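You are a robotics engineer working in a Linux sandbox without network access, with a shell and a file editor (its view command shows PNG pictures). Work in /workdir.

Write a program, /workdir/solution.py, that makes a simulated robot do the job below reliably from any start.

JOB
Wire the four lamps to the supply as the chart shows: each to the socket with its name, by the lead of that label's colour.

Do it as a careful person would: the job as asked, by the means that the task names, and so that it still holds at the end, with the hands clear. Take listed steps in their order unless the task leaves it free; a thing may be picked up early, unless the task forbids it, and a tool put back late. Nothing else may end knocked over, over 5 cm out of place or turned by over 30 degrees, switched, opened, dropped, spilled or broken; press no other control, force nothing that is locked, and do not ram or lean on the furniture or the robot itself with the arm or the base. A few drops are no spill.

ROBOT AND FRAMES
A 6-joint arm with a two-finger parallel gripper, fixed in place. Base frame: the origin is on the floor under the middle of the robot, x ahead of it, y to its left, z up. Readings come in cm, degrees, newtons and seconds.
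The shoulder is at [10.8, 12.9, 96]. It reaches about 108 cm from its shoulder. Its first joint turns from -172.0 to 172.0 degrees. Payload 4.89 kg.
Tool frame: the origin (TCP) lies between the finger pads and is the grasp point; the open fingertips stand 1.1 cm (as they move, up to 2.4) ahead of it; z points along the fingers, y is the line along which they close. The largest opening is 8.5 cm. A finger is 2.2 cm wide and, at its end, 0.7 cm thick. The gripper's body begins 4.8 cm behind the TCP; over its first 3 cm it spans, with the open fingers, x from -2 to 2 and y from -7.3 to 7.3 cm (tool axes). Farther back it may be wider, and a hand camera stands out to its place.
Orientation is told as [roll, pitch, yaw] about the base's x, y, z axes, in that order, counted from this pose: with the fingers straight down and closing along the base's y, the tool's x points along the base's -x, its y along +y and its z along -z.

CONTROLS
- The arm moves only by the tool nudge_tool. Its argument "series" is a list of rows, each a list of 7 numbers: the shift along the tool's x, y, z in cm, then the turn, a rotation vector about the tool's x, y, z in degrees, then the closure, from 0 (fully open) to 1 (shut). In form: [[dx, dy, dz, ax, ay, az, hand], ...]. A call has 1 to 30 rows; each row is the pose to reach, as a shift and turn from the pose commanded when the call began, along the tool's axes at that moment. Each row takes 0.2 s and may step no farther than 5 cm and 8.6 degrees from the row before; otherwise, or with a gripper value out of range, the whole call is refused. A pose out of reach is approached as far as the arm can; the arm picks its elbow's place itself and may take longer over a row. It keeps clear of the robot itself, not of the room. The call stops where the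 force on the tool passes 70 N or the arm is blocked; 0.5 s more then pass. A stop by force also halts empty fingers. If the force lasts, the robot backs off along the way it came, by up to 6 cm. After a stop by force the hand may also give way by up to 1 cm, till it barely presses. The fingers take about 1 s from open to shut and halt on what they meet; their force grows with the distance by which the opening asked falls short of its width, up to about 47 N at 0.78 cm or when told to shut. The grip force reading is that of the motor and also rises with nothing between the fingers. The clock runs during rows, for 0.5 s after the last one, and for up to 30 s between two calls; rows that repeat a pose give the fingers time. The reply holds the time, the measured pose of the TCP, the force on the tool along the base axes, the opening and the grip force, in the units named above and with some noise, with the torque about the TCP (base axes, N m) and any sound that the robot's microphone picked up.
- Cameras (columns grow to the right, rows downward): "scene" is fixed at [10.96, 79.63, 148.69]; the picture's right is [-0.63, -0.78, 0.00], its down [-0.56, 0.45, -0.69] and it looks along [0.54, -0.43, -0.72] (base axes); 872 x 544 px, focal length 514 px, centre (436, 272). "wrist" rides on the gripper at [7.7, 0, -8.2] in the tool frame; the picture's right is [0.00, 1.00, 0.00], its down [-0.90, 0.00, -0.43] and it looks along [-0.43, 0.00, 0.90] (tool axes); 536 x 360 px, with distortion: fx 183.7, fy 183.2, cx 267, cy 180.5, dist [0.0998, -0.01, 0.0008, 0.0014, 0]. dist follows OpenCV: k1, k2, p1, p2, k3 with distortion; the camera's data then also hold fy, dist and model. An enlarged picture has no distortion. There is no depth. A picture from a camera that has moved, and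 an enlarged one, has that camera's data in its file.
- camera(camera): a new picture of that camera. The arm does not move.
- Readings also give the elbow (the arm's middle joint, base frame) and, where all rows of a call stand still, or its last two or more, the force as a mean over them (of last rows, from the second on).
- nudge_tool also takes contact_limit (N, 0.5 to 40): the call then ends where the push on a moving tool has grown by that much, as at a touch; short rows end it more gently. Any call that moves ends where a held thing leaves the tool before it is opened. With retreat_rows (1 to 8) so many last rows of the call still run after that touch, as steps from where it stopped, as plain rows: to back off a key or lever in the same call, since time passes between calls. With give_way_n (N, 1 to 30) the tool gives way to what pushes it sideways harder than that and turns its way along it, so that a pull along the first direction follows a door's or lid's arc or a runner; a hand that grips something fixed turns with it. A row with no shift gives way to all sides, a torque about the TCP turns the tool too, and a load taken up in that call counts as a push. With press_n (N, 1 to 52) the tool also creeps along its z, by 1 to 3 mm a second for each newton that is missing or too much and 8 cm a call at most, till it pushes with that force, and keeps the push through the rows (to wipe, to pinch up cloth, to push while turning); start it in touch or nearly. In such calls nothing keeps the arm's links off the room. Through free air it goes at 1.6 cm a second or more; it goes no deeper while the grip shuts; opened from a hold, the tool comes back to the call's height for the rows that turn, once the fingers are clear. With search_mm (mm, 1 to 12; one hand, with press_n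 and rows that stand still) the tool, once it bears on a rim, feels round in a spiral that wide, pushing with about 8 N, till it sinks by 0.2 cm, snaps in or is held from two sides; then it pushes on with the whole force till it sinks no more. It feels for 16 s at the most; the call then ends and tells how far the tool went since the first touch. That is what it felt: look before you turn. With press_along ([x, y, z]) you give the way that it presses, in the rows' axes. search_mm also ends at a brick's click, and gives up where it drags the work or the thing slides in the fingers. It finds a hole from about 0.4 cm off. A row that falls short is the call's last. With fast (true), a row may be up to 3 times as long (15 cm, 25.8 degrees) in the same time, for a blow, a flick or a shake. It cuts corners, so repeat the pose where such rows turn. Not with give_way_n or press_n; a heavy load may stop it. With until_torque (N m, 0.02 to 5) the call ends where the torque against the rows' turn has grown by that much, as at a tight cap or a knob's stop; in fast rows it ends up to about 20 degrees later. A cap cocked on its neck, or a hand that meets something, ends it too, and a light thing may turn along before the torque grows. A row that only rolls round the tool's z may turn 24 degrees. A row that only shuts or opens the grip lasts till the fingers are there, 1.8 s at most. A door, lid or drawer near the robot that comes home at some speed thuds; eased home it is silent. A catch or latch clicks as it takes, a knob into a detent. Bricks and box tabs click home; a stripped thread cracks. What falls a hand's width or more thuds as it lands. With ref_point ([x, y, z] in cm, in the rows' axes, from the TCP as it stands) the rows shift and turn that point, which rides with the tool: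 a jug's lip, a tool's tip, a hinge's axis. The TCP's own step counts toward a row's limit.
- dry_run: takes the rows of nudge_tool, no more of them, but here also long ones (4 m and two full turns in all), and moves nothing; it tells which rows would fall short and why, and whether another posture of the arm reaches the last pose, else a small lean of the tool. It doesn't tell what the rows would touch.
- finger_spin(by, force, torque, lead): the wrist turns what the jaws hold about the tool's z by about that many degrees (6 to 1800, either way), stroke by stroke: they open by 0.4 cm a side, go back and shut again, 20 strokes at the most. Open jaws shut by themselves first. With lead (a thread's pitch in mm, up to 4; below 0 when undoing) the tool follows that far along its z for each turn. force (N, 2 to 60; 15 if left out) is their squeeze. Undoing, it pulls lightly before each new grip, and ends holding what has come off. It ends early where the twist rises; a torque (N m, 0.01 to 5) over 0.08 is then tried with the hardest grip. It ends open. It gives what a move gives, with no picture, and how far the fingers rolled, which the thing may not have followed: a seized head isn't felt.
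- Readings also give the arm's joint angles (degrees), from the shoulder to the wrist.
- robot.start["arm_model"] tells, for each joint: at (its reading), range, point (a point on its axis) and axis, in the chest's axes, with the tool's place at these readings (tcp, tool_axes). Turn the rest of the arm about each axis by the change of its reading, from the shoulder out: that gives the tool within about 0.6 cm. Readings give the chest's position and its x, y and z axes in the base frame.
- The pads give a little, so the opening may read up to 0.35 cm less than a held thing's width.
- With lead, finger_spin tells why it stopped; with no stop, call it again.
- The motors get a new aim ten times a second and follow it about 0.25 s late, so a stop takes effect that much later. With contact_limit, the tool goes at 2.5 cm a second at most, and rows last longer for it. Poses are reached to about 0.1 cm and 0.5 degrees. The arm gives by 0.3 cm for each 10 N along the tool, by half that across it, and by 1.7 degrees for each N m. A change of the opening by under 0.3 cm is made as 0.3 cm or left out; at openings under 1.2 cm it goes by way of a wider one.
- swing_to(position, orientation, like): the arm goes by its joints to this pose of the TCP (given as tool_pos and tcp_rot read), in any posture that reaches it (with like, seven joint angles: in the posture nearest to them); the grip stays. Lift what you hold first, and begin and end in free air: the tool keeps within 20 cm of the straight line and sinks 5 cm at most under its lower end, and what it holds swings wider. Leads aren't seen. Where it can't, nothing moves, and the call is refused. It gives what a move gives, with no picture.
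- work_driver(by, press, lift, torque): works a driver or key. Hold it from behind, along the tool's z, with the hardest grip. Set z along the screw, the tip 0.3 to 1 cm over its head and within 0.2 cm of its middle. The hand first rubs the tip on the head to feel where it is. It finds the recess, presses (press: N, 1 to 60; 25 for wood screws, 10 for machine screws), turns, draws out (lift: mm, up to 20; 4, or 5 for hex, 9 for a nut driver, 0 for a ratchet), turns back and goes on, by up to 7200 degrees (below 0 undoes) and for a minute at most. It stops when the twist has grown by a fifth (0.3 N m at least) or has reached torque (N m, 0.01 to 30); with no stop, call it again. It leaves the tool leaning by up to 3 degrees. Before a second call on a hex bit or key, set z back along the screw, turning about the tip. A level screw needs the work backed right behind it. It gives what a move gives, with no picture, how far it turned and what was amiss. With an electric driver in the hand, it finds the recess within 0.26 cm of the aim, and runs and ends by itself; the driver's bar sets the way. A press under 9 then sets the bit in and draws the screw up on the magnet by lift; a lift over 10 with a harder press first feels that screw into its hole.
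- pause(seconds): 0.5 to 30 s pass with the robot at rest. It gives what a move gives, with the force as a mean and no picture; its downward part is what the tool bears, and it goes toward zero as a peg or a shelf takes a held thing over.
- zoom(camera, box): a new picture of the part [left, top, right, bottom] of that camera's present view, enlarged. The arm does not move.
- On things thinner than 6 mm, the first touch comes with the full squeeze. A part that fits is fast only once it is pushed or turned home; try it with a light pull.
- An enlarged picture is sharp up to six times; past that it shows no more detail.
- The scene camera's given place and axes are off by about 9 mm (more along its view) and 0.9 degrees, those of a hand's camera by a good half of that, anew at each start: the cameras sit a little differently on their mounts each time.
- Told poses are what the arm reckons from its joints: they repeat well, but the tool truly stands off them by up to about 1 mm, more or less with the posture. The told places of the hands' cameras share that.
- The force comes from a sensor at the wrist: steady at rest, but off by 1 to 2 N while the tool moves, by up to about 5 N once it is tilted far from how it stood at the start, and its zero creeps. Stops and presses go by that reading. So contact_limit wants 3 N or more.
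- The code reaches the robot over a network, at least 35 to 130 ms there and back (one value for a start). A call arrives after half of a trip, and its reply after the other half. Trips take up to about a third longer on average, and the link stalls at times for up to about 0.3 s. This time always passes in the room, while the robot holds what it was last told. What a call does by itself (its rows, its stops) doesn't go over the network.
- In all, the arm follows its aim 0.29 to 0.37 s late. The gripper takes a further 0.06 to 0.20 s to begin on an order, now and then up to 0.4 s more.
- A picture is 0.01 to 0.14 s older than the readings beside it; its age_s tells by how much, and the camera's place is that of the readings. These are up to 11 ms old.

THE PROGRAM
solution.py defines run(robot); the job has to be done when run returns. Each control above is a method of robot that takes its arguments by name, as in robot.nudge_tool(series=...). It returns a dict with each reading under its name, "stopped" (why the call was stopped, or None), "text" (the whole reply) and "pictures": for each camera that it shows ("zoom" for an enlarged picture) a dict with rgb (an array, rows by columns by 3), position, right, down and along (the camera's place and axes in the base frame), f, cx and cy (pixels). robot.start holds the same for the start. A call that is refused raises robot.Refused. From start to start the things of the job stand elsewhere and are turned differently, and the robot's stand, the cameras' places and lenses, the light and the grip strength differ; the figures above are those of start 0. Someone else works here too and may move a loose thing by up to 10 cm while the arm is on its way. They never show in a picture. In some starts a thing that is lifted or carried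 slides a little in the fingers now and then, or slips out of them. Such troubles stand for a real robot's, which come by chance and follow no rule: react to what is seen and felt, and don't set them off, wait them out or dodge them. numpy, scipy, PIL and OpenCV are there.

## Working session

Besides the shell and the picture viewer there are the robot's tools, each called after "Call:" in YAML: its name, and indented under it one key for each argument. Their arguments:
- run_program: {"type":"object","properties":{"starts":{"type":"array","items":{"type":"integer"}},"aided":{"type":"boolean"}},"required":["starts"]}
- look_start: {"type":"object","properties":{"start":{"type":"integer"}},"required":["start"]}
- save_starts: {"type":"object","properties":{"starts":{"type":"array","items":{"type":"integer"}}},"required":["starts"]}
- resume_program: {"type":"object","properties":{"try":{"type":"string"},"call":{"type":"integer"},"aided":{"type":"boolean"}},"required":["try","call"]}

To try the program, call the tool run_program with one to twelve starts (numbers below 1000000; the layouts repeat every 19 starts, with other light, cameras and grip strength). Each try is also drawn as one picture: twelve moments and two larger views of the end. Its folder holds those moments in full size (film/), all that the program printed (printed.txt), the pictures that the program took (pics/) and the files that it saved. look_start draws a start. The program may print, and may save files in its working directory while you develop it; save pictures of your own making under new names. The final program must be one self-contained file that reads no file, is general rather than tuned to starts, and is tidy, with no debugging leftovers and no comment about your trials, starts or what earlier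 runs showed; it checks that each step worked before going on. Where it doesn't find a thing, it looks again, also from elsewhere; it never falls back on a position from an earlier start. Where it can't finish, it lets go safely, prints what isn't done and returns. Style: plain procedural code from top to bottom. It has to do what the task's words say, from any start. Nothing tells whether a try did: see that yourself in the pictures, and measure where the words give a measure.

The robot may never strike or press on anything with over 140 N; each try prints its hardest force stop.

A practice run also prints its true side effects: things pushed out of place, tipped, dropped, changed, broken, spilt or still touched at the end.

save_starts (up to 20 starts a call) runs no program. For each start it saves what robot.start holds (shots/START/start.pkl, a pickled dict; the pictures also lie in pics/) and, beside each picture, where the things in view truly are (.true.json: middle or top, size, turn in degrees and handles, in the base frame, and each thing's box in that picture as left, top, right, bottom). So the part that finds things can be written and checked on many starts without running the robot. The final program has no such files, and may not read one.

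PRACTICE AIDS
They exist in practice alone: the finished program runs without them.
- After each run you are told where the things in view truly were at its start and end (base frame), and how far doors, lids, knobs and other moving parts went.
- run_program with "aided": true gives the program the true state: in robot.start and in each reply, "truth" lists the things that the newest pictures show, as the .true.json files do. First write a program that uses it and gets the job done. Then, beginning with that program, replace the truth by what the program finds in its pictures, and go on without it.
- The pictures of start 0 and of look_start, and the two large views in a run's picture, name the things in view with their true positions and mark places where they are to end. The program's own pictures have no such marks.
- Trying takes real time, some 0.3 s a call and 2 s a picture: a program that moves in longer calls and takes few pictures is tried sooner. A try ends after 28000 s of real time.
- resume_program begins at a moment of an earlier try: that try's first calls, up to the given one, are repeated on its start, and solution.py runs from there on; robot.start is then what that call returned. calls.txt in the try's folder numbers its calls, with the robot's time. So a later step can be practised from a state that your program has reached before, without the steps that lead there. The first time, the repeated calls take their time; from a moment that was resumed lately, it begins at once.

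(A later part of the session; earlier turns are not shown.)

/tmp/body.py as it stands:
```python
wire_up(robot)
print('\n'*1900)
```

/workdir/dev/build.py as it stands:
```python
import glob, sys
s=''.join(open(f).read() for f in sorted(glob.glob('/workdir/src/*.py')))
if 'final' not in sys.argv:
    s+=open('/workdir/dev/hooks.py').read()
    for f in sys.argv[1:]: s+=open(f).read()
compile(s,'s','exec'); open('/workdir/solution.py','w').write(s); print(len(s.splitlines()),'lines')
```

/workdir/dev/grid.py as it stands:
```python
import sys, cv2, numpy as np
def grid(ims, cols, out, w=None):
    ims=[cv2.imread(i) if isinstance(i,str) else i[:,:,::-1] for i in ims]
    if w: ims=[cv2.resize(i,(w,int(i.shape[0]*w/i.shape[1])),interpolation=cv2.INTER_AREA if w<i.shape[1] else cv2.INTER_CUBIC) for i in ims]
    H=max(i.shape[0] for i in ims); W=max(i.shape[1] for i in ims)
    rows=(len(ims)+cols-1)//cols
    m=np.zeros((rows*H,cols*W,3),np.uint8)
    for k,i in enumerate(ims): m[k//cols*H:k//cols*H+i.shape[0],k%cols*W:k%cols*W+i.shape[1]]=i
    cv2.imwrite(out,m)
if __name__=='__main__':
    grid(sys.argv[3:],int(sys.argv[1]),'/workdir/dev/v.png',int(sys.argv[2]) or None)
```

```bash
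cd /workdir; cat src/d_arm.py src/e_find.py src/f_plan.py
```

```text
# ---------------------------------------------------------------- where the arm can go

def arm_plane(at, axes):
    """For tool poses: the line from the shoulder to the wrist, and the arm's level ways ahead and to its side."""
    wrist = at - HAND_LENGTH * axes[..., 2] - world["shoulder"]
    lean = np.arcsin(np.minimum(WRIST_SIDE / np.linalg.norm(wrist[..., :2], axis=-1), 1))
    bearing = azimuth(wrist) - np.degrees(lean)
    return wrist, heading(bearing), heading(bearing + 90)


def posture(at, axes):
    """For tool poses: the line from the shoulder to the forearm's end, the last joint's angle,
    and the line from the shoulder to the bend between forearm and wrist."""
    x, z = axes[..., 0], axes[..., 2]
    wrist, _, side = arm_plane(at, axes)
    out = unit(np.cross(z, side))
    roll = np.degrees(np.arctan2(np.sum(np.cross(x, out) * z, -1), -np.sum(out * x, -1)))
    return wrist - WRIST_DROP * out - WRIST_SIDE * side, roll, wrist - WRIST_DROP * out


def shortfall(at, axes, spare=0.0):
    """The level shift that brings tool poses within the arm's span and clear of its own stand and upper arm."""
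    arm, ahead = posture(at, axes)[0], arm_plane(at, axes)[1]
    distance, height = np.sum(arm * ahead, -1), arm[..., 2]
    least = np.maximum(np.sqrt(np.maximum(FOREARM ** 2 - (UPPER_ARM - height) ** 2, 0)) - 7.4, 16.3) + spare
    most = np.sqrt(np.maximum((SPAN - spare) ** 2 - height ** 2, 0))
    return ahead * (np.clip(distance, least, most) - distance)[..., None]


def reachable(at, axes, spare=0.0):
    wrist_bend = angle_between(axes[..., 2], arm_plane(at, axes)[2])
    return (~shortfall(at, axes, spare).any(-1) & (np.abs(posture(at, axes)[1]) < 166)
            & (wrist_bend > 25) & (wrist_bend < 145) & (axes[..., 2, 2] < -0.3))


def first_reachable(poses, spare=0.0):
    return next((pose for pose in poses if reachable(*pose, spare)), None)


def within_reach(at, axes, spare=-0.3):
    for _ in range(5):
        at = at + np.clip(shortfall(at, axes, spare), -4, 4)
    return at


def hand_balls(opening):
    """The hand as balls in the tool frame: x, y, z and radius. The first twelve are the fingertips."""
    gap, tip = opening / 2, TIP - 0.03 * max(opening - 2, 0) ** 2
    balls = [[x, side * (gap + y), tip, 0] for side in (-1, 1) for x in (-PAD, 0, PAD) for y in (0, 0.7)]
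    for back, out, half in ((0.8, 0.7, PAD), (1.6, 0.9, PAD), (2.4, 1.5, PAD), (3.7, 2.0, 1.4), (5.2, 3.2, 1.9)):
        balls += [[x, side * (gap + y), tip - back, 0.1] for side in (-1, 1) for x in (-half, half) for y in (0, out)]
    balls += [[x, y, z, 1.3] for x in (-1, 1) for y, z in ((-5.4, -5.2), (5.4, -5.2), (-4.5, -7.5), (4.5, -7.5))]
    balls += [[0, 0, -6.5, 2.4], [0, 0, -10.5, 4.3], [0, 0, -14, 4.3], [0, 0, -18, 4.6], [0, 0, -HAND_LENGTH, 7.5]]
    balls += [[-4.6, y, z, 1.4] for y in (-1.3, 1.3) for z in (-10.3, -12.3)]
    balls += [[*EYE, 2.0], [5.2, 0, -10, 1.8]]
    return np.array(balls)


def solids():
    """What stands on the bench, as boxes: a strip, and the box's middle and half size in its axes."""
    boxes = []
    for name, strip in world["strips"].items():
        for half, front, back, height in STRIPS[name]["parts"]:
            boxes.append((strip, [0, (front + back) / 2, height / 2 - STRIPS[name]["height"]],
                          [half, (back - front) / 2, height / 2]))
    for name, colour in world["seated"]:
        strip = world["strips"][name]
        u, v = place_in_row(name, strip, colour), STRIPS[name]["reach"]
        boxes += [(strip, [u, v, BODY[2]], BODY), (strip, [u, v, 3.4], [0.4, 0.4, 0.9])]
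    return boxes


def outside(local, half):
    """How far points, told from the middle of a box, are outside it."""
    out = np.abs(local) - half
    return np.linalg.norm(np.maximum(out, 0), axis=-1) + np.minimum(out.max(-1), 0)


def room_at(points):
    """How far points are from the strips, the seated plugs and the place of the chart behind the lamps."""
    local = {id(strip): (points - strip["middle"]) @ turned(UP * strip["yaw"]) for strip in world["strips"].values()}
    u, v, height = np.moveaxis(local[id(world["strips"]["lamp"])] + UP * STRIPS["lamp"]["height"], -1, 0)
    room = np.maximum.reduce([np.abs(u) - 33, (14 + 0.25 * height - v) * 0.97, height - 28])
    for strip, middle, half in solids():
        room = np.minimum(room, outside(local[id(strip)] - middle, half))
    return room


def room_from_cords(points):
    """The same, also from the space in which the cords of seated plugs arch."""
    if not world["seated"]:
        return room_at(points)
    return np.minimum(room_at(points), outside(in_board(points) - [0, 8, 0], [17, 12, 24]))


def clearances(at, axes, opening, load=(), room=room_at):
    """For tool poses: the hand's least distance from what stands on the bench, and from the bench."""
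    balls = np.vstack([hand_balls(opening), *load])
    points = np.concatenate([at[..., None, :] + balls[:, :3] @ np.swapaxes(axes, -1, -2),
                             world["shoulder"] + np.stack(posture(at, axes)[::2], -2)], -2)
    radii = np.r_[balls[:, 3], 7, 7]
    return (room(points) - radii).min(-1), (points[..., 2] - radii).min(-1) - world["bench"]


def straight(start, end, count=40):
    """Poses along a straight line, within reach, the last joint turning the way that its range allows."""
    k = np.linspace(0, 1, count)[:, None]
    at = start[0] + k * (end[0] - start[0])
    if turn_between(start[1], end[1]) < 10:
        axes = turned(k * Rotation.from_matrix(end[1] @ start[1].T).as_rotvec(degrees=True)) @ start[1]
    else:
        swing = unit(np.cross(start[1][:, 2], end[1][:, 2])) * angle_between(start[1][:, 2], end[1][:, 2])
        axes = turned(k * swing) @ start[1]
        roll = posture(*start)[1] * (1 - k[:, 0]) + posture(*end)[1] * k[:, 0]
        axes = axes @ turned(np.outer(roll - posture(within_reach(at, axes), axes)[1], UP))
    detour = within_reach(at, axes) - at
    return at + detour - (1 - k) * detour[0] - k * detour[-1], axes


def raised(pose, z):
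    """That pose at least that high, shifted along the arm if it would be out of reach."""
    return within_reach(np.r_[pose[0][:2], max(z, pose[0][2])], pose[1]), pose[1]


def upright(pose):
    """That pose with the fingers swung to point straight down."""
    z = pose[1][:, 2]
    return pose[0], turned(unit(np.cross(z, -UP)) * angle_between(z, -UP)) @ pose[1]


# ---------------------------------------------------------------- moving and looking

def tool():
    """The tool's pose, in the frame of the hand camera's told places."""
    reply = world["reply"]
    axes = Rotation.from_euler("xyz", reply["tcp_rot"], degrees=True).as_matrix() @ np.diag([-1.0, 1.0, -1.0])
    return np.array(reply["tool_pos"]) + world["offset"], axes


def send(robot, rows, **options):
    closure = float(np.clip(1 - world["opening"] / STROKE, 0, 1))
    world["reply"] = robot.nudge_tool(series=[[*map(float, row), closure] for row in rows], **options)
    world["heard"] += str(world["reply"].get("heard", ""))
    world["popped"] |= "pop" in world["heard"]
    if "left the tool" in str(world["reply"]["stopped"]):
        print("A plug slipped from the fingers and has to be picked up again.")
    return world["reply"]


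def force():
    return np.array(world["reply"].get("mean force", world["reply"]["contact_force"]), float)


def set_jaws(robot, opening):
    world["opening"] = opening
    return send(robot, [np.zeros(6)])["grip_width"]


def step(robot, shift, holds=2):
    """Shift the commanded pose by a little, in base axes, and let it settle."""
    return send(robot, [np.r_[shift @ tool()[1], 0, 0, 0]] * (1 + holds))


def follow(robot, poses, pace=4.6, holds=1, **options):
    """Go straight from pose to pose, at most pace cm a row. False if the hand is stopped or falls short."""
    legs = [straight(a, b) for a, b in zip([tool()] + poses, poses)]
    at, axes = (np.concatenate(part) for part in zip(*legs))
    effort = np.maximum(np.linalg.norm(np.diff(at, axis=0), axis=1) / pace, turn_between(axes[1:], axes[:-1]) / 8)
    effort = np.r_[0, np.cumsum(effort + 1e-6)]
    marks = np.linspace(0, effort[-1], int(effort[-1]) + 2)[1:]
    at = np.column_stack([np.interp(marks, effort, part) for part in at.T])
    axes = Slerp(effort, Rotation.from_matrix(axes))(marks).as_matrix()
    for first in range(0, len(at), 26):
        here, frame = tool() if first == 0 else (at[first - 1], axes[first - 1])
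        rows = np.column_stack([(at[first:first + 26] - here) @ frame,
                                Rotation.from_matrix(frame.T @ axes[first:first + 26]).as_rotvec(degrees=True)])
        last = first + len(rows) - 1
        if send(robot, list(rows) + [rows[-1]] * (holds * (last == len(at) - 1)), **options)["stopped"]:
            return False
        if np.linalg.norm(tool()[0] - at[last]) > 1.2 or turn_between(tool()[1], axes[last]) > 5:
            return False
    return True


def way_over(goal, height, load=(), via=()):
    """Poses that rise, cross at least that high over the bench, clear of all that stands there, and come down.
    The empty hand also keeps over the cords."""
    room = room_at if load else room_from_cords
    for z in world["bench"] + np.arange(height, 42, 2.0):
        poses = [raised(pose, z) for pose in (tool(), *via, goal)]
        at, axes = (np.concatenate(part) for part in zip(*[straight(a, b, 20) for a, b in zip(poses, poses[1:])]))
        if np.min(clearances(at, axes, max(world["opening"], 2), load, room)) > 1.0:
            break
    return poses + [goal]


def travel(robot, goal):
    """Take the empty hand to that pose. If it doesn't get there, set it upright and go by way of the board's middle."""
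    if follow(robot, way_over(goal, 17)):
        return True
    follow(robot, [raised(upright(tool()), world["bench"] + 30)], contact_limit=12)
    return follow(robot, way_over(goal, 30, via=[(on_board(0, 0, 30), tool_axes(facing_robot(), 0))]), contact_limit=12)


def enlarged(robot, camera, box):
    return view_of(robot.zoom(camera=camera, box=[float(edge) for edge in box])["pictures"]["zoom"])


def look(robot, points, mounted=True):
    """A picture by the hand camera, enlarged so that it just holds the points."""
    at, axes = compose(tool(), (EYE, EYE_AXES))
    lens = remounted({**world["lens"], "at": at, "axes": axes}, world["mount"])
    pixels, size = project(lens, points).reshape(-1, 2), np.array(lens["rgb"].shape[1::-1])
    extent = size * np.clip(np.max((np.ptp(pixels, axis=0) + 2) / size), 1 / 6, 0.9)
    corner = np.clip((pixels.min(0) + pixels.max(0) - extent) / 2, 0, size - extent)
    view = enlarged(robot, "wrist", [*corner, *(corner + extent)])
    view["tool"] = compose((view["at"], view["axes"]), inverse((EYE, EYE_AXES)))
    world["offset"] = view["tool"][0] - world["reply"]["tool_pos"]
    return remounted(view, world["mount"]) if mounted else view


def camera_at(place, head, slant):
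    axes = tool_axes(head, slant)
    return place - axes @ EYE, axes


def looking_at(target, distance, head, slant):
    return camera_at(target - distance * tool_axes(head, slant) @ EYE_AXES[:, 2], head, slant)


def viewpoint(target, outward_by, sideways_by):
    """A tool pose from which the camera sees the target, offset from it as seen from the robot, or None."""
    out = unit((target - world["shoulder"]) * [1, 1, 0])
    for ahead, height in product(outward_by - np.arange(0, 40, 3.0), (27, 32, 37)):
        place = target + ahead * out + sideways_by * np.cross(UP, out) + height * UP
        pose = camera_at(place, azimuth(-out), np.clip(15 + np.degrees(np.arctan2(ahead, height)), -35, 25))
        if reachable(*pose, 0.5) and clearances(*pose, STROKE, (), room_from_cords)[0] > 1.5:
            return pose
    return None


# ---------------------------------------------------------------- finding the strips and the plugs

def adopt_strips(strips):
    supply = strips["supply"]
    origin = strip_point(supply, 0.0, STRIPS["supply"]["reach"], -STRIPS["supply"]["height"])
    world.update(strips=strips, board=turned(UP * supply["yaw"]), origin=origin, bench=origin[2])


def on_board(u, v, height=0.0):
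    """A point told from the bench under the middle of the supply's sockets."""
    return world["origin"] + np.stack(np.broadcast_arrays(u, v, height), -1) @ world["board"].T


def in_board(points):
    return (points - world["origin"]) @ world["board"]


def facing_robot():
    return world["strips"]["supply"]["yaw"] - 90


def all_labels():
    return np.vstack([label_corners(name, strip, colour) for name, strip in world["strips"].items() for colour in HUES])


def rough_strips(robot):
    """Guesses at the strips, by the scene camera, then by the hand camera from many places."""
    size = np.array(robot.start["pictures"]["scene"]["rgb"].shape[1::-1])
    for top in (0.25, 0.4):
        yield find_strips(enlarged(robot, "scene", [*size * [0.25, top], *size * [0.75, top + 0.5]]))
    yield find_strips(world["lens"])
    height, size = robot.start["tool_pos"][2] + 8, np.array(world["lens"]["rgb"].shape[1::-1])
    for reach, bearing in product((60, 46), (30, 60, 0, -30, -60)):
        place = np.r_[world["shoulder"][:2], height] + reach * heading(bearing)
        follow(robot, [raised(tool(), height), (place, tool_axes(bearing + 180, -15))])
        yield find_strips(enlarged(robot, "wrist", [*size * [0.17, 0], *size * [0.83, 0.66]]))


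def find_board(robot):
    """Find both strips, look at them from several sides, and fit them and the camera's mount."""
    for strips in rough_strips(robot):
        if strips is None:
            continue
        adopt_strips(strips)
        above = first_reachable((looking_at(on_board(0, 11, 3), 34, facing_robot(), slant)
                                 for slant in range(20, -30, -10)), 1.0)
        if above is None:
            continue
        above = raised(above, robot.start["tool_pos"][2])
        follow(robot, [raised(tool(), above[0][2]), above])
        strips = find_strips(look(robot, on_board(np.array([-24, 24]), np.array([-9, 16]), 4)))
        if strips is None:
            continue
        adopt_strips(strips)
        views, labels = [], all_labels()
        for turn, slant, distance in ((0, 25, 30), (75, 0, 27), (0, -12, 27), (-75, 0, 27), (0, 38, 25)):
            pose = first_reachable(looking_at(on_board(0, 5, 4), distance, facing_robot() + turn, slant - less)
                                   for less in range(0, 32, 4))
            if pose and follow(robot, [pose], holds=3):
                views.append(look(robot, labels + 0.2 * (labels - labels.mean(0)), False))
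        if len(views) > 3 and calibrate(views) < 0.5:
            adopt_strips(world["strips"])
            return True
        world["mount"] = np.zeros(6)
    return False


def survey(robot, colour, attempt):
    """Look over the bench. Gives the places of that colour's loose plugs, and notes what lies about."""
    u, v = np.meshgrid(np.arange(-60, 60, 0.125), np.arange(-18, 30, 0.125))
    grid = on_board(u, v, BODY[1])
    over = (0, -20, 20)[attempt % 3]
    pose = first_reachable((camera_at(on_board(over, -2 - back, 45), facing_robot(), 5 - back)
                            for back in range(0, 30, 3)), 0.5)
    if not (pose and travel(robot, pose)):
        return []
    wanted, coloured = np.zeros(u.shape, np.uint8), np.zeros(u.shape, np.uint8)
    for left, right in ((-60, over), (over, 60)):
        view = look(robot, on_board(np.array([left - 2, right + 2] * 2), np.array([-16, -16, 22, 22])))
        pixels, half = project(view, grid).astype(np.float32), (u >= left) & (u < right)
        for chart, mask in ((wanted, loose_mask(view, colour)), (coloured, layer(view, "any") > 0.25)):
            chart[half] = cv2.remap(mask.astype(np.float32), pixels, None, cv2.INTER_LINEAR)[half] > 0.5
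    bodies = broad_parts(wanted, coloured, 8, 1.15 if attempt < 3 else 0.85)
    world["lying"] = grid[::4, ::4][(cv2.dilate(coloured & ~wanted | bodies, disc(3)) > 0)[::4, ::4]]
    spots = [middle for middle, hull in patches(bodies, 1.2 * 64) if cv2.contourArea(hull.astype(np.float32)) < 24 * 64]
    places = [on_board(u[0, 0] + x / 8, v[0, 0] + y / 8, BODY[1]) for x, y in spots]
    return sorted(places, key=lambda place: np.linalg.norm((in_board(place) - [0, -6, 0]) * [1, 1.3, 0]))


def study(robot, colour, near):
    """Look at a plug from three sides. Gives its pose or None, and the spots beside it that other plugs take up."""
    poses = [viewpoint(near, ahead, aside) for ahead, aside in ((4, -16), (-18, 0), (4, 16))]
    poses = [pose for pose in poses if pose is not None]
    if poses and np.linalg.norm(poses[-1][0] - tool()[0]) < np.linalg.norm(poses[0][0] - tool()[0]):
        poses.reverse()
    views = [look(robot, near + CORNERS * [4.5, 4.5, 2] + UP) for pose in poses if travel(robot, pose)]
    plug = plug_in(views, colour, near)
    return plug, plug and neighbours(views, plug)


# ---------------------------------------------------------------- choosing grasps and places

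def seated_pose(name, colour, way=1):
    along = way * heading(world["strips"][name]["yaw"])
    return socket_of(name, colour) + BODY[2] * UP, np.column_stack([along, np.cross(-UP, along), -UP])


def anchor_of(colour):
    """The socket in which one end of that lead is seated, or None."""
    return next((socket_of(name, colour) for name in STRIPS if (name, colour) in world["seated"]), None)


def way_in(name, colour, held, tail):
    """Which way round a plug, held so in the tool, can go into its socket; None if neither.
    The camera has to see the label, and is best kept away from tail, where the cord runs to."""
    ways = []
    for way in (1, -1):
        at, axes = compose(seated_pose(name, colour, way), inverse(held))
        camera_side = unit(axes @ EYE * [1, 1, 0])
        if camera_side @ world["board"][:, 1] < 0.5 and reachable(at, axes) and reachable(at + 6 * UP, axes):
            room, height = clearances(at + 0.45 * UP, axes, 2 * BODY[0])
            if room > 0.2 and height > 1:
                ways.append((camera_side @ (tail - at), way))
    return min(ways)[1] if ways else None


def hand_on(middle, nose, top, half_height, slant):
    """Tool poses that take plugs from their top side, the fingers slanted toward the nose and the pads
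    ending short of the body's front."""
    sin, cos = np.sin(np.radians(slant))[..., None], np.cos(np.radians(slant))[..., None]
    x, z = nose * cos + top * sin, nose * sin - top * cos
    tip = middle + nose * (BODY[2] - 0.3 - PAD * cos) + top * (PAD * np.abs(sin) - half_height - 0.3)
    return tip - TIP * z, np.stack([x, np.cross(z, x), z], -1)


def grasps(plug, slants, flips):
    """The grasps of a plug that the arm reaches and that have room, the best first."""
    side, sign, yaw, roll, slant, flip, play = np.array(list(product(
        (0, 1), (1, -1), (0, -12, 12), (0, -15, 15, -30, 30), slants, flips, (1.6, 0.7)))).T
    side = side.astype(int)
    own_top = sign[:, None] * np.eye(3)[1 - side]
    settled = plug[1] @ turned(yaw[:, None] * own_top) @ turned(np.outer(roll, UP))
    top = np.einsum("nij,nj->ni", settled, own_top)
    at, axes = hand_on(plug[0], settled[..., 2], top, BODY[1 - side, None], slant)
    axes[..., :2] *= flip[:, None, None]
    low = np.clip(placed(plug, np.vstack([CORNERS * BODY, PLUG_TIP + CORNERS * NOSE * [1, 1, 0]]))[:, 2].min()
                  - world["bench"], -0.15, 0.05)
    cost = (np.abs(yaw) / 10 + np.abs(roll) / 14 + np.abs(slant - slants[0]) / 12 + 0.5 * side
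            + 1.2 * (flip < 0) + 1.0 * (play < 1))
    found = []
    for width, spare in product(2 * BODY[:2], (1.6, 0.7)):
        pick = np.flatnonzero((2 * BODY[side] == width) & (play == spare) & reachable(at + 3.5 * UP, axes))
        if spare < 1:
            pick = pick[np.abs(yaw[pick]) + np.abs(roll[pick]) < 16]
        lift = np.maximum(low + 0.13 - clearances(at[pick], axes[pick], width + spare)[1], 0)
        lift /= np.maximum(top[pick, 2], 0.05)
        there = at[pick] + lift[:, None] * top[pick]
        room = np.min([clearances(there + rise * UP, axes[pick], width + spare)[0] for rise in (0, 1.5, 3.5)], 0)
        for i, place, up, free in zip(pick, there, lift, room):
            if up < 0.8 and free > 0.08:
                pose = place, axes[i]
                found.append({"cost": cost[i] + 4 * max(up - 0.45, 0) + 3 * max(0.6 - free, 0), "tool": pose,
                              "held": compose(inverse(pose), (plug[0], settled[i])), "top": own_top[i],
                              "width": width, "opening": width + spare})
    return sorted(found, key=lambda grasp: grasp["cost"])


def choose_grasp(name, colour, plug, failed, moves):
    """The best grasp unlike those that failed: one fit to plug in with, else one to move the plug with.
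    The more often the plug has been moved, the less slant will do."""
    def fresh(grasp):
        return all(np.linalg.norm(grasp["tool"][0] - at) > 1.5 or turn_between(grasp["tool"][1], axes) > 10
                   for at, axes in failed)

    for grasp in grasps(plug, SLANTS[:3 + (moves > 0) + (moves > 2)], (1,))[:60]:
        if grasp["cost"] < 4 and fresh(grasp) and way_in(name, colour, grasp["held"], plug[0]):
            return {**grasp, "fit": True}
    return next(({**grasp, "fit": False} for grasp in grasps(plug, (10, -10, -25, 30, 50), (1, -1)) if fresh(grasp)),
                None)


def pinch_way(plug, taken):
    """Tool poses that come down on a plug's nose or sleeve, draw it away from its neighbours or else ahead,
    and lower it; None if there is no room. Beside a wall the hand leans, turns or stays a little higher."""
    ends = (-1,) if np.any((taken[:, 0] > 1.4) & (np.abs(taken[:, 1]) < 1.5)) else (1, -1)
    shifts = [(1, -3.5 * side) for side in np.sign(blocking(taken)[:1, 1])] + [(5, 0), (4, 3), (4, -3)]
    end, rank, turn, yaw, lean, rise = np.array(list(product(
        ends, range(len(shifts)), (0, 180), (0, -20, 20), (0, -15, 15), (0, 0.35)))).T
    shift, head = (shifts @ level_axes(plug))[rank.astype(int)], azimuth(plug[1][:, 2]) + yaw
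    axes = turned(lean[:, None] * heading(head)) @ turned(np.outer(head + turn, UP)) @ tool_axes(0, 0)
    tip = plug[0] + np.outer(end * (BODY[2] + PAD + 0.2), plug[1][:, 2])
    over = np.maximum(tip[:, 2] - 0.8 - world["bench"], 0)
    tip[:, 2] = world["bench"] + 0.2 + over + np.maximum(rise, np.abs(lean) / 45)
    at = tip - TIP * axes[..., 2]
    at = np.stack([at - 3 * axes[..., 2], at, at + 0.4 * UP, at + shift + 0.4 * UP,
                   at + shift + np.outer(np.minimum(0.8 - over, 0.4), UP)])
    axes = np.broadcast_to(axes, (len(at), *axes.shape))
    room = clearances(at, axes, PINCH)[0][:-1].min(0)
    cost = (np.abs(yaw) / 20 + np.abs(lean) / 15 + 3 * rise + 0.4 * rank - 0.6 * end + 10 * np.maximum(0.2 - room, 0)
            + np.maximum(3 - room_at(plug[0] + shift), 0))
    good = np.flatnonzero(reachable(at, axes).all(0) & (room > -0.2))
    if not len(good):
        return None
    best = good[np.argmin(cost[good])]
    return list(zip(at[:, best], axes[:, best]))


def awkwardness(middle, nose, half_height):
    """For plugs lying so: 0 if there is room to take them with the best slant, and more for less slant."""
    cost = np.full(len(middle), 6.0)
    for slant, penalty in ((SLANTS[3], 3), (SLANTS[2], 1), (SLANTS[0], 0)):
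        at, axes = hand_on(middle + 0.45 * UP, nose, UP, half_height, np.full(len(middle), slant))
        room, height = clearances(at, axes, 3.4)
        cost[reachable(at + 3.5 * UP, axes, 1.0) & (room > 0.3) & (height > -0.5)] = penalty
    return cost


def resting_place(colour, grasp, tried, farthest):
    """The tool pose that lays a held plug on free bench near where it lay, fit to be taken with slanted fingers,
    or None. A seated cord keeps the plug within farthest of its socket and springs it round to point away."""
    plug, anchor = compose(grasp["tool"], grasp["held"]), anchor_of(colour)
    u, v, turn = np.array(list(product(np.arange(-39, 40, 1.5), np.arange(-11, 6, 2.0), range(-120, 121, 15)))).T
    half_height = abs(grasp["top"] @ BODY)
    middle, nose = on_board(u, v, half_height), heading(facing_robot() + turn)
    cost = np.linalg.norm(middle - plug[0], axis=1) / 12 + np.maximum(-9 - v, 0) / 4
    if anchor is None:
        cost += angle_between(nose, (middle - plug[0] + 15 * plug[1][:, 2]) * [1, 1, 0]) / 25
        settled, lying = middle - 1.2 * nose, turn
    else:
        pull = (middle - anchor) * [1, 1, 0]
        distance, bearing = np.linalg.norm(pull, axis=1), (azimuth(pull) - facing_robot() + 180) % 360 - 180
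        cost += np.abs(0.6 * bearing - turn) / 12 + np.maximum(27 - distance, 0) / 4 + 99 * (distance > farthest)
        settled, lying = middle, 0.8 * bearing
    for place in tried:
        cost += 1.5 * (np.linalg.norm(middle - place, axis=1) < 3)
    if len(world["lying"]):
        cost += np.maximum(4 - cKDTree(world["lying"]).query(middle)[0], 0)
    own = np.column_stack([np.cross(grasp["top"], UP), grasp["top"], UP])
    axes = np.stack([np.cross(UP, nose), np.broadcast_to(UP, nose.shape), nose], -1) @ own.T @ grasp["held"][1].T
    at = middle - axes @ grasp["held"][0]
    good = np.flatnonzero(reachable(at + 3 * UP, axes) & (room_at(middle) > 3.5) & (cost < 50))
    good = good[np.argsort(cost[good])[:1200]]
    room, height = clearances(at[good], axes[good], 3.4)
    good = good[(room > 1.0) & (height > -1.0)]
    if not len(good):
        return None
    for off in (-12, 0, 12):
        cost[good] += 0.5 * awkwardness(settled[good], heading(facing_robot() + lying[good] + off), half_height)
    best = good[np.argmin(cost[good])]
    return at[best] + UP * max(0.1 - clearances(at[best], axes[best], 2.0)[1], 0), axes[best]
```

```bash
cd /workdir; ls runs/056_start164 runs/056_start164/pics | head -120; sed -n 160,330p runs/056_start164/calls.txt | cut -c1-110; cat dev/pics.py; cat dev/mk.py
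```

```text
runs/056_start164:
calls.txt
film
film.png
pics
printed.txt
solution.py
state.pkl

runs/056_start164/pics:
000_scene.json
000_scene.png
000_wrist.json
000_wrist.png
001_zoom.json
001_zoom.png
003_zoom.json
003_zoom.png
005_zoom.json
005_zoom.png
008_zoom.json
008_zoom.png
010_zoom.json
010_zoom.png
013_zoom.json
013_zoom.png
015_zoom.json
015_zoom.png
018_zoom.json
018_zoom.png
019_zoom.json
019_zoom.png
021_zoom.json
021_zoom.png
023_zoom.json
023_zoom.png
026_zoom.json
026_zoom.png
028_zoom.json
028_zoom.png
031_zoom.json
031_zoom.png
041_zoom.json
041_zoom.png
044_zoom.json
044_zoom.png
046_zoom.json
046_zoom.png
049_zoom.json
049_zoom.png
051_zoom.json
051_zoom.png
055_zoom.json
055_zoom.png
058_zoom.json
058_zoom.png
064_zoom.json
064_zoom.png
080_zoom.json
080_zoom.png
090_zoom.json
090_zoom.png
091_zoom.json
091_zoom.png
093_zoom.json
093_zoom.png
095_zoom.json
095_zoom.png
097_zoom.json
097_zoom.png
100_zoom.json
100_zoom.png
102_zoom.json
102_zoom.png
105_zoom.json
105_zoom.png
108_zoom.json
108_zoom.png
113_zoom.json
113_zoom.png
139_zoom.json
139_zoom.png
143_zoom.json
143_zoom.png
157_zoom.json
157_zoom.png
175_zoom.json
175_zoom.png
179_zoom.json
179_zoom.png
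193_zoom.json
193_zoom.png
211_zoom.json
211_zoom.png
215_zoom.json
215_zoom.png
229_zoom.json
229_zoom.png
243_zoom.json
243_zoom.png
258_zoom.json
258_zoom.png
279_zoom.json
279_zoom.png
280_zoom.json
280_zoom.png
282_zoom.json
282_zoom.png
283_zoom.json
283_zoom.png
285_zoom.json
285_zoom.png
287_zoom.json
287_zoom.png
289_zoom.json
289_zoom.png
292_zoom.json
292_zoom.png
294_zoom.json
294_zoom.png
160 278.0 s nudge_tool
161 279.3 s nudge_tool
162 280.5 s nudge_tool
163 281.8 s nudge_tool
164 283.2 s nudge_tool
165 283.3 s zoom
166 284.3 s nudge_tool
167 285.8 s nudge_tool
168 287.6 s nudge_tool
169 289.3 s nudge_tool
170 290.5 s nudge_tool
171 291.8 s nudge_tool
172 293.2 s nudge_tool
173 294.5 s nudge_tool
174 295.9 s nudge_tool
175 297.2 s nudge_tool
176 298.6 s nudge_tool
177 299.9 s nudge_tool
178 301.3 s nudge_tool
179 302.6 s nudge_tool
180 303.8 s nudge_tool
181 305.5 s nudge_tool
182 305.6 s zoom
183 306.6 s nudge_tool
184 308.2 s nudge_tool
185 309.6 s nudge_tool
186 309.6 s zoom
187 314.9 s nudge_tool
188 319.0 s nudge_tool
189 323.2 s nudge_tool
190 325.0 s nudge_tool
191 326.4 s nudge_tool
192 329.0 s nudge_tool
193 330.9 s nudge_tool
194 332.2 s nudge_tool
195 333.4 s nudge_tool
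196 334.8 s nudge_tool
197 336.1 s nudge_tool
198 336.2 s zoom
199 337.2 s nudge_tool
200 342.8 s nudge_tool
201 346.9 s nudge_tool
202 351.1 s nudge_tool
203 352.8 s nudge_tool
204 354.2 s nudge_tool
205 356.9 s nudge_tool
206 358.9 s nudge_tool
207 360.3 s nudge_tool
208 361.4 s nudge_tool
209 362.8 s nudge_tool
210 364.1 s nudge_tool
211 364.2 s zoom
212 365.2 s nudge_tool
213 370.8 s nudge_tool
214 375.2 s nudge_tool
215 379.4 s nudge_tool
216 381.2 s nudge_tool
217 382.5 s nudge_tool
218 385.1 s nudge_tool
219 387.1 s nudge_tool
220 388.4 s nudge_tool
221 389.6 s nudge_tool
222 390.9 s nudge_tool
223 392.3 s nudge_tool
224 392.4 s zoom
225 393.4 s nudge_tool
226 395.0 s nudge_tool
227 396.1 s nudge_tool
228 397.5 s nudge_tool
229 398.8 s nudge_tool
230 400.2 s nudge_tool
231 401.5 s nudge_tool
232 402.9 s nudge_tool
233 404.2 s nudge_tool
234 405.6 s nudge_tool
235 406.9 s nudge_tool
236 408.3 s nudge_tool
237 409.4 s nudge_tool
238 411.4 s nudge_tool
239 414.8 s nudge_tool
240 415.9 s nudge_tool
241 418.3 s nudge_tool
242 424.8 s nudge_tool
243 426.6 s nudge_tool
244 426.6 s zoom
245 426.8 s zoom
246 428.6 s nudge_tool
247 428.7 s zoom
248 428.9 s zoom
249 430.5 s nudge_tool
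250 430.6 s zoom
251 433.0 s nudge_tool
252 433.0 s zoom
253 435.2 s nudge_tool
254 435.3 s zoom
255 439.6 s nudge_tool
256 439.7 s zoom
257 442.1 s nudge_tool
258 442.2 s zoom
259 443.8 s nudge_tool
260 445.2 s nudge_tool
261 452.9 s nudge_tool
262 454.7 s nudge_tool
263 456.0 s nudge_tool
264 459.4 s nudge_tool
265 462.6 s nudge_tool
266 462.6 s zoom
267 464.6 s nudge_tool
268 464.7 s zoom
269 466.9 s nudge_tool
270 467.0 s zoom
271 472.3 s nudge_tool
272 472.4 s zoom
273 475.0 s nudge_tool
274 475.1 s zoom
275 476.7 s nudge_tool
276 478.1 s nudge_tool
277 478.1 s zoom
278 491.5 s nudge_tool
279 493.3 s nudge_tool
280 493.4 s zoom
281 495.0 s nudge_tool
282 496.2 s nudge_tool
283 497.5 s nudge_tool
284 498.9 s nudge_tool
285 498.9 s zoom
286 500.2 s nudge_tool
287 501.8 s nudge_tool
288 503.0 s nudge_tool
289 504.3 s nudge_tool
290 505.7 s nudge_tool
291 507.0 s nudge_tool
292 508.4 s nudge_tool
293 509.7 s nudge_tool
294 511.1 s nudge_tool
295 512.4 s nudge_tool
296 513.8 s nudge_tool
297 514.9 s nudge_tool
298 516.3 s nudge_tool
299 516.4 s zoom
300 517.4 s nudge_tool
301 520.7 s nudge_tool
302 524.5 s nudge_tool
303 526.7 s nudge_tool
304 533.2 s nudge_tool
305 535.2 s nudge_tool
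306 535.3 s zoom
307 535.4 s zoom
308 537.0 s nudge_tool
309 537.1 s zoom
310 539.5 s nudge_tool
311 539.6 s zoom
312 542.0 s nudge_tool
313 542.0 s zoom
314 546.7 s nudge_tool
315 546.8 s zoom
316 549.2 s nudge_tool
317 549.3 s zoom
318 551.0 s nudge_tool
319 552.3 s nudge_tool
320 552.4 s zoom
321 564.5 s nudge_tool
322 564.6 s zoom
323 566.5 s nudge_tool
324 567.6 s nudge_tool
325 569.0 s nudge_tool
326 570.4 s nudge_tool
327 571.7 s nudge_tool
328 571.8 s zoom
329 573.1 s nudge_tool
330 574.6 s nudge_tool
import sys,glob
sys.path.insert(0,'/workdir/dev')
from grid import grid
import cv2
def pic(run,call):
    fs=sorted(glob.glob(f'runs/{run}/pics/*_zoom.png'),key=lambda f:int(f.split('/')[-1].split('_')[0]))
    z=[int(l.split()[0]) for l in open(f'runs/{run}/calls.txt') if l.split()[-1]=='zoom']
    k=min(range(len(z)),key=lambda i:abs(z[i]-call)); im=cv2.imread(fs[k])[:,:,::-1].copy()
    cv2.putText(im,f'{run[4:]}:{z[k]}',(6,24),0,0.8,(255,255,0),2); return im
if __name__=='__main__':
    run=None; ims=[]
    for s in sys.argv[3:]:
        if ':' in s: run,s=s.split(':')
        ims.append(pic(run,int(s)))
    grid(ims,int(sys.argv[1]),'dev/v.png',int(sys.argv[2]))
# usage: mk.py state.pkl body.py  -> builds an experiment that starts from that state
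import pickle,sys,subprocess
st=pickle.load(open(sys.argv[1],'rb'))[1]; st.pop('reply')
head='''

def run(robot):
    robot = _Proxy(robot)
    world.update(_pk.loads(%r))
    world['lens']['rgb'] = np.zeros((360, 536, 3)); world['reply'] = robot.start
'''%pickle.dumps(st)
open('/tmp/exp.py','w').write(head+''.join('    '+l for l in open(sys.argv[2])))
subprocess.run(['python3','/workdir/dev/build.py','/tmp/exp.py'])
```

```bash
cd /workdir; python3 dev/pics.py 4 460 056_start164:108 113 133 137 150 165 182 186 198 211 224 244; grep zoom runs/056_start164/calls.txt | head -40 | awk '{printf "%s ", $1}'
```

```text
1 3 5 7 9 11 13 15 16 18 20 22 24 26 34 36 38 40 42 45 47 52 66 73 74 76 78 80 82 84 87 89 94 117 121 133 149 153 165 182 
```

View /workdir/dev/v.png

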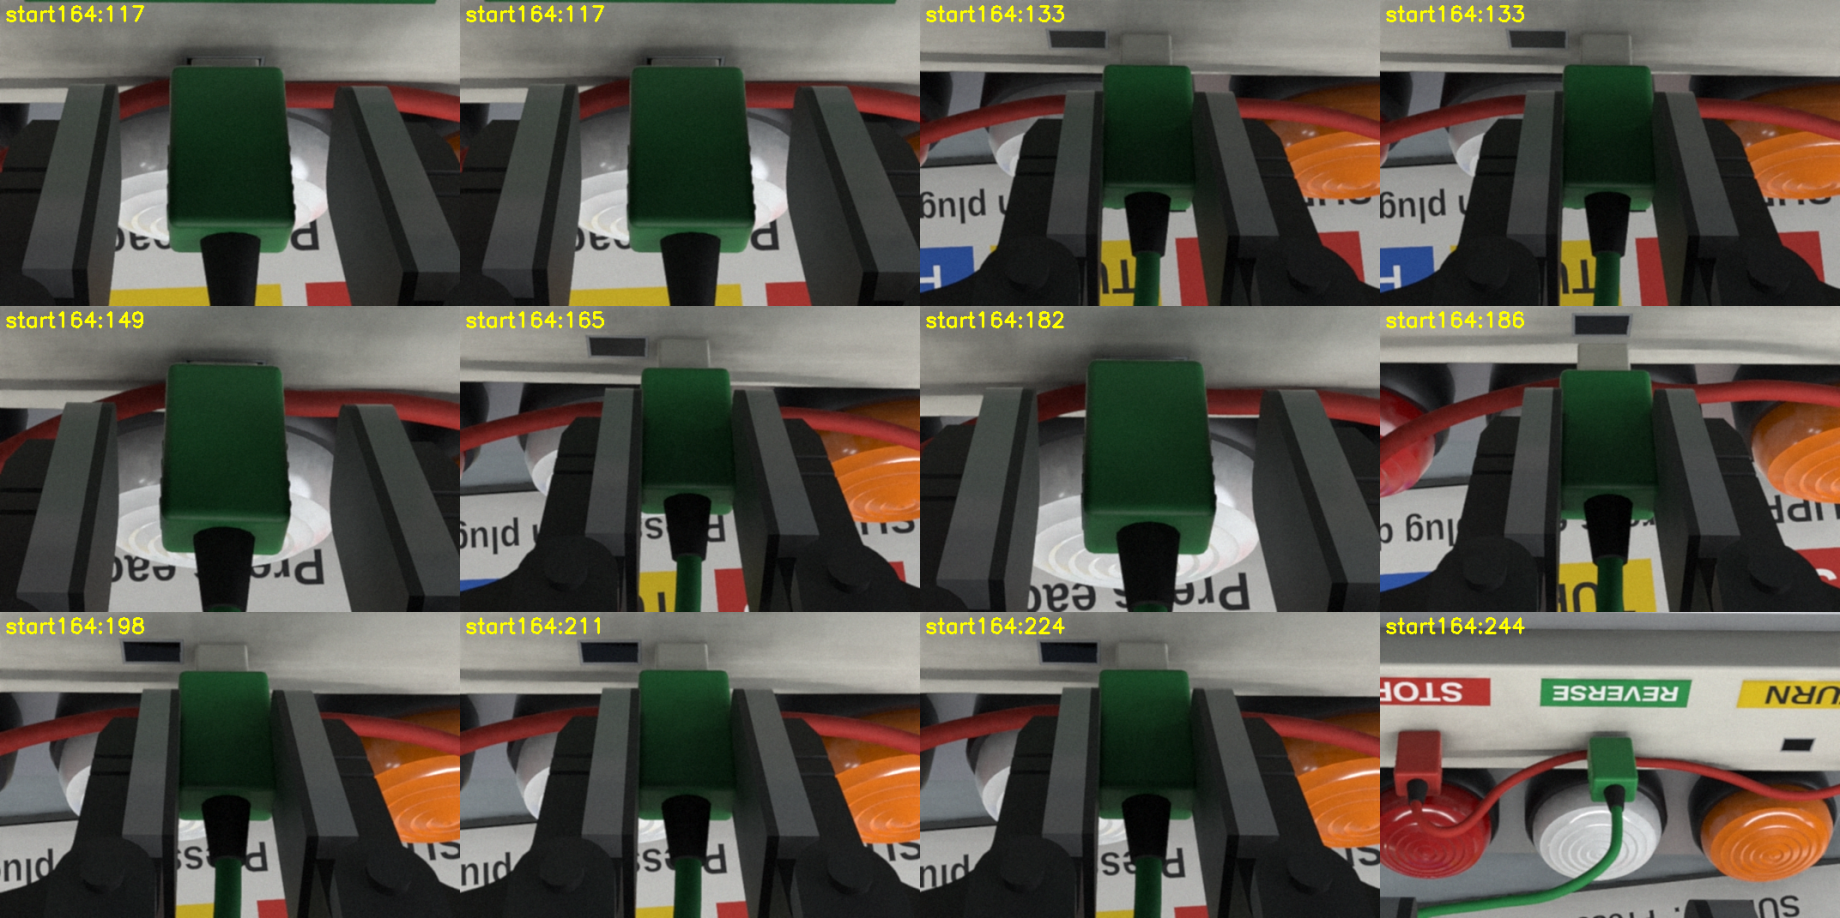

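```bash
cd /workdir; python3 - <<'E'
import json,glob,numpy as np
d=json.load(open(glob.glob('shots/0/pics/*scene.true.json')[0]))
print(type(d), d if len(str(d))<3000 else str(d)[:3000])
E
cat dev/hooks.py 2>/dev/null | head -120; ls dev
```

```text
<class 'dict'> {'time_s': 0.0, 'things': [{'name': 'blue test lead', 'centre': [44.8, 64.2, 74.3], 'corners': [[51.4, 69.9, 74.2], [34.4, 61.3, 74.7], [36.6, 57.1, 74.7], [53.2, 66.1, 74.2]], 'top_z': 74.7, 'box': [322, 398, 443, 471]}, {'name': 'blue plug', 'centre': [32.5, 60.3, 74.7], 'size': [1.8, 1.4, 4.6], 'yaw': -62.0, 'tilt': 90, 'foot_top_z': [74.0, 75.4], 'box': [430, 466, 461, 486]}, {'name': 'blue plug', 'centre': [34.8, 56.1, 74.7], 'size': [1.8, 1.4, 4.6], 'yaw': -62.0, 'tilt': 90, 'foot_top_z': [74.0, 75.4], 'box': [442, 437, 472, 457]}, {'name': 'red test lead', 'centre': [58.2, 64.2, 74.3], 'corners': [[65.4, 65.4, 74.2], [60.3, 71.4, 74.2], [48.5, 59.9, 74.7], [52.4, 57.1, 74.7]], 'top_z': 74.7, 'box': [285, 340, 384, 400]}, {'name': 'red plug', 'centre': [47.3, 58.2, 74.7], 'size': [1.8, 1.4, 4.6], 'yaw': -36.0, 'tilt': 90, 'foot_top_z': [74.0, 75.4], 'box': [384, 390, 412, 404]}, {'name': 'red plug', 'centre': [51.2, 55.4, 74.7], 'size': [1.8, 1.4, 4.6], 'yaw': -36.0, 'tilt': 90, 'foot_top_z': [74.0, 75.4], 'box': [384, 366, 411, 379]}, {'name': 'green test lead', 'centre': [85.2, 26.1, 74.3], 'corners': [[90.7, 32.7, 74.2], [75.4, 21.4, 74.7], [78.4, 17.7, 74.7], [93.4, 30.0, 74.2]], 'top_z': 74.7, 'box': [375, 194, 460, 219]}, {'name': 'green plug', 'centre': [73.8, 20.1, 74.7], 'size': [1.8, 1.4, 4.6], 'yaw': -51.0, 'tilt': 90, 'foot_top_z': [74.0, 75.4], 'box': [456, 215, 477, 225]}, {'name': 'green plug', 'centre': [76.8, 16.3, 74.7], 'size': [1.8, 1.4, 4.6], 'yaw': -51.0, 'tilt': 90, 'foot_top_z':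 [74.0, 75.4], 'box': [460, 201, 480, 212]}, {'name': 'yellow test lead', 'centre': [97.7, 15.3, 74.3], 'corners': [[104.4, 20.7, 74.2], [101.2, 23.3, 74.2], [89.2, 8.7, 74.7], [92.8, 5.7, 74.7]], 'top_z': 74.7, 'box': [382, 157, 460, 173]}, {'name': 'yellow plug', 'centre': [87.8, 7.1, 74.7], 'size': [1.8, 1.4, 4.6], 'yaw': -40.0, 'tilt': 90, 'foot_top_z': [74.0, 75.4], 'box': [460, 165, 478, 174]}, {'name': 'yellow plug', 'centre': [91.5, 4.1, 74.7], 'size': [1.8, 1.4, 4.6], 'yaw': -40.0, 'tilt': 90, 'foot_top_z': [74.0, 75.4], 'box': [459, 155, 477, 163]}]}


# ================= development only =================
import pickle as _pk, time as _tm
np.set_printoptions(precision=2, suppress=True, linewidth=200)
_D = {'calls': 0, 'n': 0, 'depth': 0, 'truth': None}
class _Proxy:
    def __init__(s, r): s._r = r; s.start = r.start; s.Refused = r.Refused
    def __getattr__(s, k):
        f = getattr(s._r, k)
        def g(**kw):
            r = f(**kw); _D['calls'] += 1
            if r.get('truth') is not None: _D['truth'] = r['truth']
            if r.get('stopped') or r.get('heard'): _say('  !', k, r.get('stopped'), r.get('heard'), 'F', r.get('contact_force'), 'w', r.get('grip_width'), 'at', _uv(np.array(r['tool_pos'])) if 'origin' in world else '')
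            return r
        return g
_let_go = let_go
def let_go(robot, opening):
    _let_go(robot, opening)
    robot.zoom(camera='scene', box=_box(robot))
def _box(robot):
    if 'scene' not in robot.start['pictures']: return [200., 100., 700., 412.]
    c = project(view_of(robot.start['pictures']['scene']), on_board(0, 4, 10)); c = np.clip(c, [200, 125], [671, 418])
    return [float(x) for x in (c[0] - 200, c[1] - 125, c[0] + 200, c[1] + 125)]
def _say(*a): print(f"[{_D['calls']:4d} {world.get('reply', {}).get('t', 0):6.1f}]", *a)
def _uv(p): return ((p - world['origin']) @ world['board']).round(2)
def _plug(p):
    n = p[1][:, 2] @ world['board']
    return f"{_uv(p[0])} head {(azimuth(n) + 270) % 360 - 180:.0f} down {-np.degrees(np.arcsin(n[2])):.0f} roll {np.degrees(np.arctan2(abs(p[1][2, 0]), abs(p[1][2, 1]))):.0f}"
def _held(h):
    n = h[1][:, 2]; a = np.degrees(np.arctan2(n[2], n[0]))
    gap = BODY[2] - max((np.array([s * PAD, 0, TIP]) - h[0]) @ n for s in (1, -1))
    return f"{h[0].round(3)} a {a:.1f} yaw {np.degrees(np.arcsin(n[1])):.1f} gap {gap:.2f}"
def _strip(a):
    if isinstance(a, dict) and 'rgb' in a: return {k: v for k, v in a.items() if k not in ('rgb', 'maps')}
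    if isinstance(a, (list, tuple)): return type(a)(_strip(b) for b in a)
    return None if isinstance(a, _Proxy) else a
def _state(): return {k: (_strip(v) if k != 'reply' else {a: b for a, b in v.items() if a != 'pictures'}) for k, v in world.items()}
def _wrap(name, after=None, save=False, before=None):
    f = globals()[name]
    def g(*a):
        if before: _say(name, before(*a))
        blob = _pk.dumps((_strip(a), _state())) if save else None
        t = _tm.process_time(); r = f(*a); t = _tm.process_time() - t
        if save:
            with open(f"d{_D['calls']:04d}_{name}.pkl", 'wb') as o: o.write(blob)
        if after: _say(name, '->', after(r, *a), f'({t:.1f}s)' if t > 1 else '')
        return r
    globals()[name] = g
_enlarged = enlarged
def enlarged(robot, camera, box):
    v = _enlarged(robot, camera, box); v['id'] = _D['calls']; return v
def _truth(colour, p):
    T = [t for t in (_D['truth'] or []) if t['name'] == colour + ' plug']
    if not T: return ''
    t = min(T, key=lambda t: np.linalg.norm(t['centre'] - p[0]))
    return f" | err {(p[0] - t['centre']) @ world['board']} tilt {t.get('tilt')}"
_fit = fit_plug
def fit_plug(views, colour, plug, *a, **k):
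    r = _fit(views, colour, plug, *a, **k)
    _D['fit'] = r[1]
    if len(views) == 1:
        _say('    fit', views[0].get('id'), 'moved', (r[0][0] - plug[0]) @ world['board'], f"{turn_between(r[0][1], plug[1]):.1f}deg", np.array(list(r[1].values())), _truth(colour, r[0]))
        with open(f"d{_D['calls']:04d}_fit.pkl", 'wb') as o: _pk.dump((_strip((views, colour, plug, a, k, r)), _state()), o)
    return r
_step = step
def step(robot, shift, holds=2):
    r = _step(robot, shift, holds)
    _say('      step', shift @ world['board'], 'at', _uv(tool()[0]), 'F', force() @ world['board'], r['grip_width']); return r
_wrap('calibrate', lambda r, *a: f"{r:.2f} {world['mount']} {[(s['middle'], round(s['yaw'], 2)) for s in world['strips'].values()]}", True)
_wrap('survey', lambda r, *a: [_uv(p)[:2].round(1).tolist() for p in r])
_wrap('plug_in', lambda r, v, c, n: r and _plug(r) + _truth(c, r), True)
_wrap('draw_out', lambda r, _, p, t: f"APART {r if r is None else _uv(r)} {len(t)}")
_wrap('choose_grasp', lambda r, *a: r and f"fit {r['fit']} cost {r['cost']:.1f} w {r['width']} open {r['opening']:.1f} held {_held(r['held'])}", True)
_wrap('take', lambda r, *a: f"{r} width {world['reply']['grip_width']}")
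_wrap('pose_in_hand', lambda r, v, c, h: f"{_held(r[0])} borne {r[1]:.1f} est tilt {angle_between(compose(v['tool'], r[0])[1][:, 2], -UP):.1f}" + _truth(c, compose(v['tool'], r[0])), True)
_wrap('resting_place', lambda r, c, g, *a: r and _plug(compose(r, g['held'])), True)
_wrap('socket_seen', lambda r, v, n, c: None if r is None else (r - socket_of(n, c)) @ world['board'], True)
_wrap('take_aim', lambda r, _, n, c, g, *a: _held(g['held']) + f" tip {(placed(g['held'], PLUG_TIP)).round(3)}")
_wrap('cords_at', lambda r, v, n, c: f"CORDS {r}" if r else '-')
_wrap('sweep', lambda r, *a: f"SWEPT at {_uv(tool()[0])}")
_wrap('stays_down', lambda r, *a: 'down' if r else 'RISES')
_wrap('bring_over', lambda r, *a: f"{r} at {_uv(tool()[0])}")
_follow = follow
def follow(robot, poses, *a, **k):
    r = _follow(robot, poses, *a, **k)
    if not r and 'origin' in world and not world['reply'].get('stopped'): _say('  ! fell short', _uv(tool()[0]), 'for', _uv(poses[-1][0]), f"{turn_between(tool()[1], poses[-1][1]):.1f}", world['reply']['joint angles'])
    return r
_wrap('come_clear', lambda r, *a: f"at {_uv(tool()[0])}")
_wrap('inspect', lambda r, *a: f"open {open_sockets()}", True)
_wrap('line_up', lambda r, _, p, h, n: f"err {(placed(compose(tool(), h), 2.3 * UP) - placed(p, 2.3 * UP)) @ world['board']} {turn_between(compose(tool(), h)[1], p[1]):.1f}")
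_wrap('press', lambda r, *a: f"{'snap' in world['heard']} {r:.2f}")
_wrap('connect', lambda r, _, n, c: f"======= {n} {c} {(n, c) in world['seated']}", True, lambda _, n, c: f"======= {n} {c}")
_run = run
def run(robot):
    _run(_Proxy(robot))
    print('\n' * 2990 + 'END open: ' + str(open_sockets() if 'strips' in world else None))
aimtab.py
build.py
cal0.pkl
cal1.py
cal2.py
cal3.py
cordtest.py
draw.py
e1.py
e10.py
e11.py
e12.py
e2.py
e3.py
e4.py
e5.py
e6.py
e7.py
e8.py
e9.py
findtest.py
grid.py
hist.py
holes.py
holes2.py
hooks.py
layouts.pkl
lg.sh
lib0.py
load.py
loops.py
m0.png
m1.png
m2.png
m3.png
m4.png
mk.py
mont.py
one.py
pics.py
reach.py
reach2.py
rebuild.py
rest.py
restmap.py
rp.py
src_bak1
src_bak10
src_bak2
src_bak3
src_bak4
src_bak5
src_bak6
src_bak7
src_bak8
src_bak9
state.py
sub.py
sum.sh
t.py
t1.py
t2.py
tr.py
v.png
w102.pkl
world_011_start0.pkl
world_011_start19.pkl
```

```bash
cd /workdir; python3 - <<'E'
import json,glob,numpy as np
for s in range(19):
    d=json.load(open(glob.glob(f'shots/{s}/pics/*scene.true.json')[0]))['things']
    sup=[t for t in d if 'supply' in t['name']]
    if s==0: print([ (t['name'],t.get('centre'),t.get('yaw')) for t in d if 'plug' not in t['name'] and 'lead' not in t['name']])
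E
cat runs/056_start164/printed.txt; python3 -c "
import pickle;d=pickle.load(open('dev/layouts.pkl','rb'));print(type(d));print(str(d)[:1500])"
```

```text
[]
<class 'dict'>
{0: {'lamp': {'order': ('yellow', 'green', 'red', 'blue'), 'middle': array([64.85156658, 36.1165044 , 77.4       ]), 'yaw': -45.02027575860016}, 'supply': {'order': ('red', 'yellow', 'blue', 'green'), 'middle': array([55.82412709, 27.25328414, 78.2       ]), 'yaw': -45.11443381053647}}, 1: {'lamp': {'order': ('yellow', 'green', 'red', 'blue'), 'middle': array([56.13481563, 50.39255726, 77.4       ]), 'yaw': -45.193541597200706}, 'supply': {'order': ('red', 'yellow', 'blue', 'green'), 'middle': array([46.98287882, 41.15503366, 78.2       ]), 'yaw': -45.19319348385972}}, 3: {'lamp': {'order': ('yellow', 'green', 'red', 'blue'), 'middle': array([63.93696614, 43.24787418, 77.4       ]), 'yaw': -44.79579292525628}, 'supply': {'order': ('red', 'yellow', 'blue', 'green'), 'middle': array([54.95833895, 33.88754232, 78.2       ]), 'yaw': -44.514064769508046}}, 5: {'lamp': {'order': ('yellow', 'green', 'red', 'blue'), 'middle': array([63.77584687, 53.26736418, 77.4       ]), 'yaw': -44.36444910711987}, 'supply': {'order': ('red', 'yellow', 'blue', 'green'), 'middle': array([54.91089117, 42.99216588, 78.2       ]), 'yaw': -44.446167730192045}}, 6: {'lamp': {'order': ('yellow', 'green', 'red', 'blue'), 'middle': array([55.25985428, 60.50474631, 77.4       ]), 'yaw': -44.928489169002425}, 'supply': {'order': ('red', 'yellow', 'blue', 'green'), 'middle': array([46.41449   , 51.39006929, 78.2       ]), 'yaw': -44.71270413127771}}, 7: {'lamp': {'order': ('yellow', 'green', 'red', 'blue'), 'm
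```

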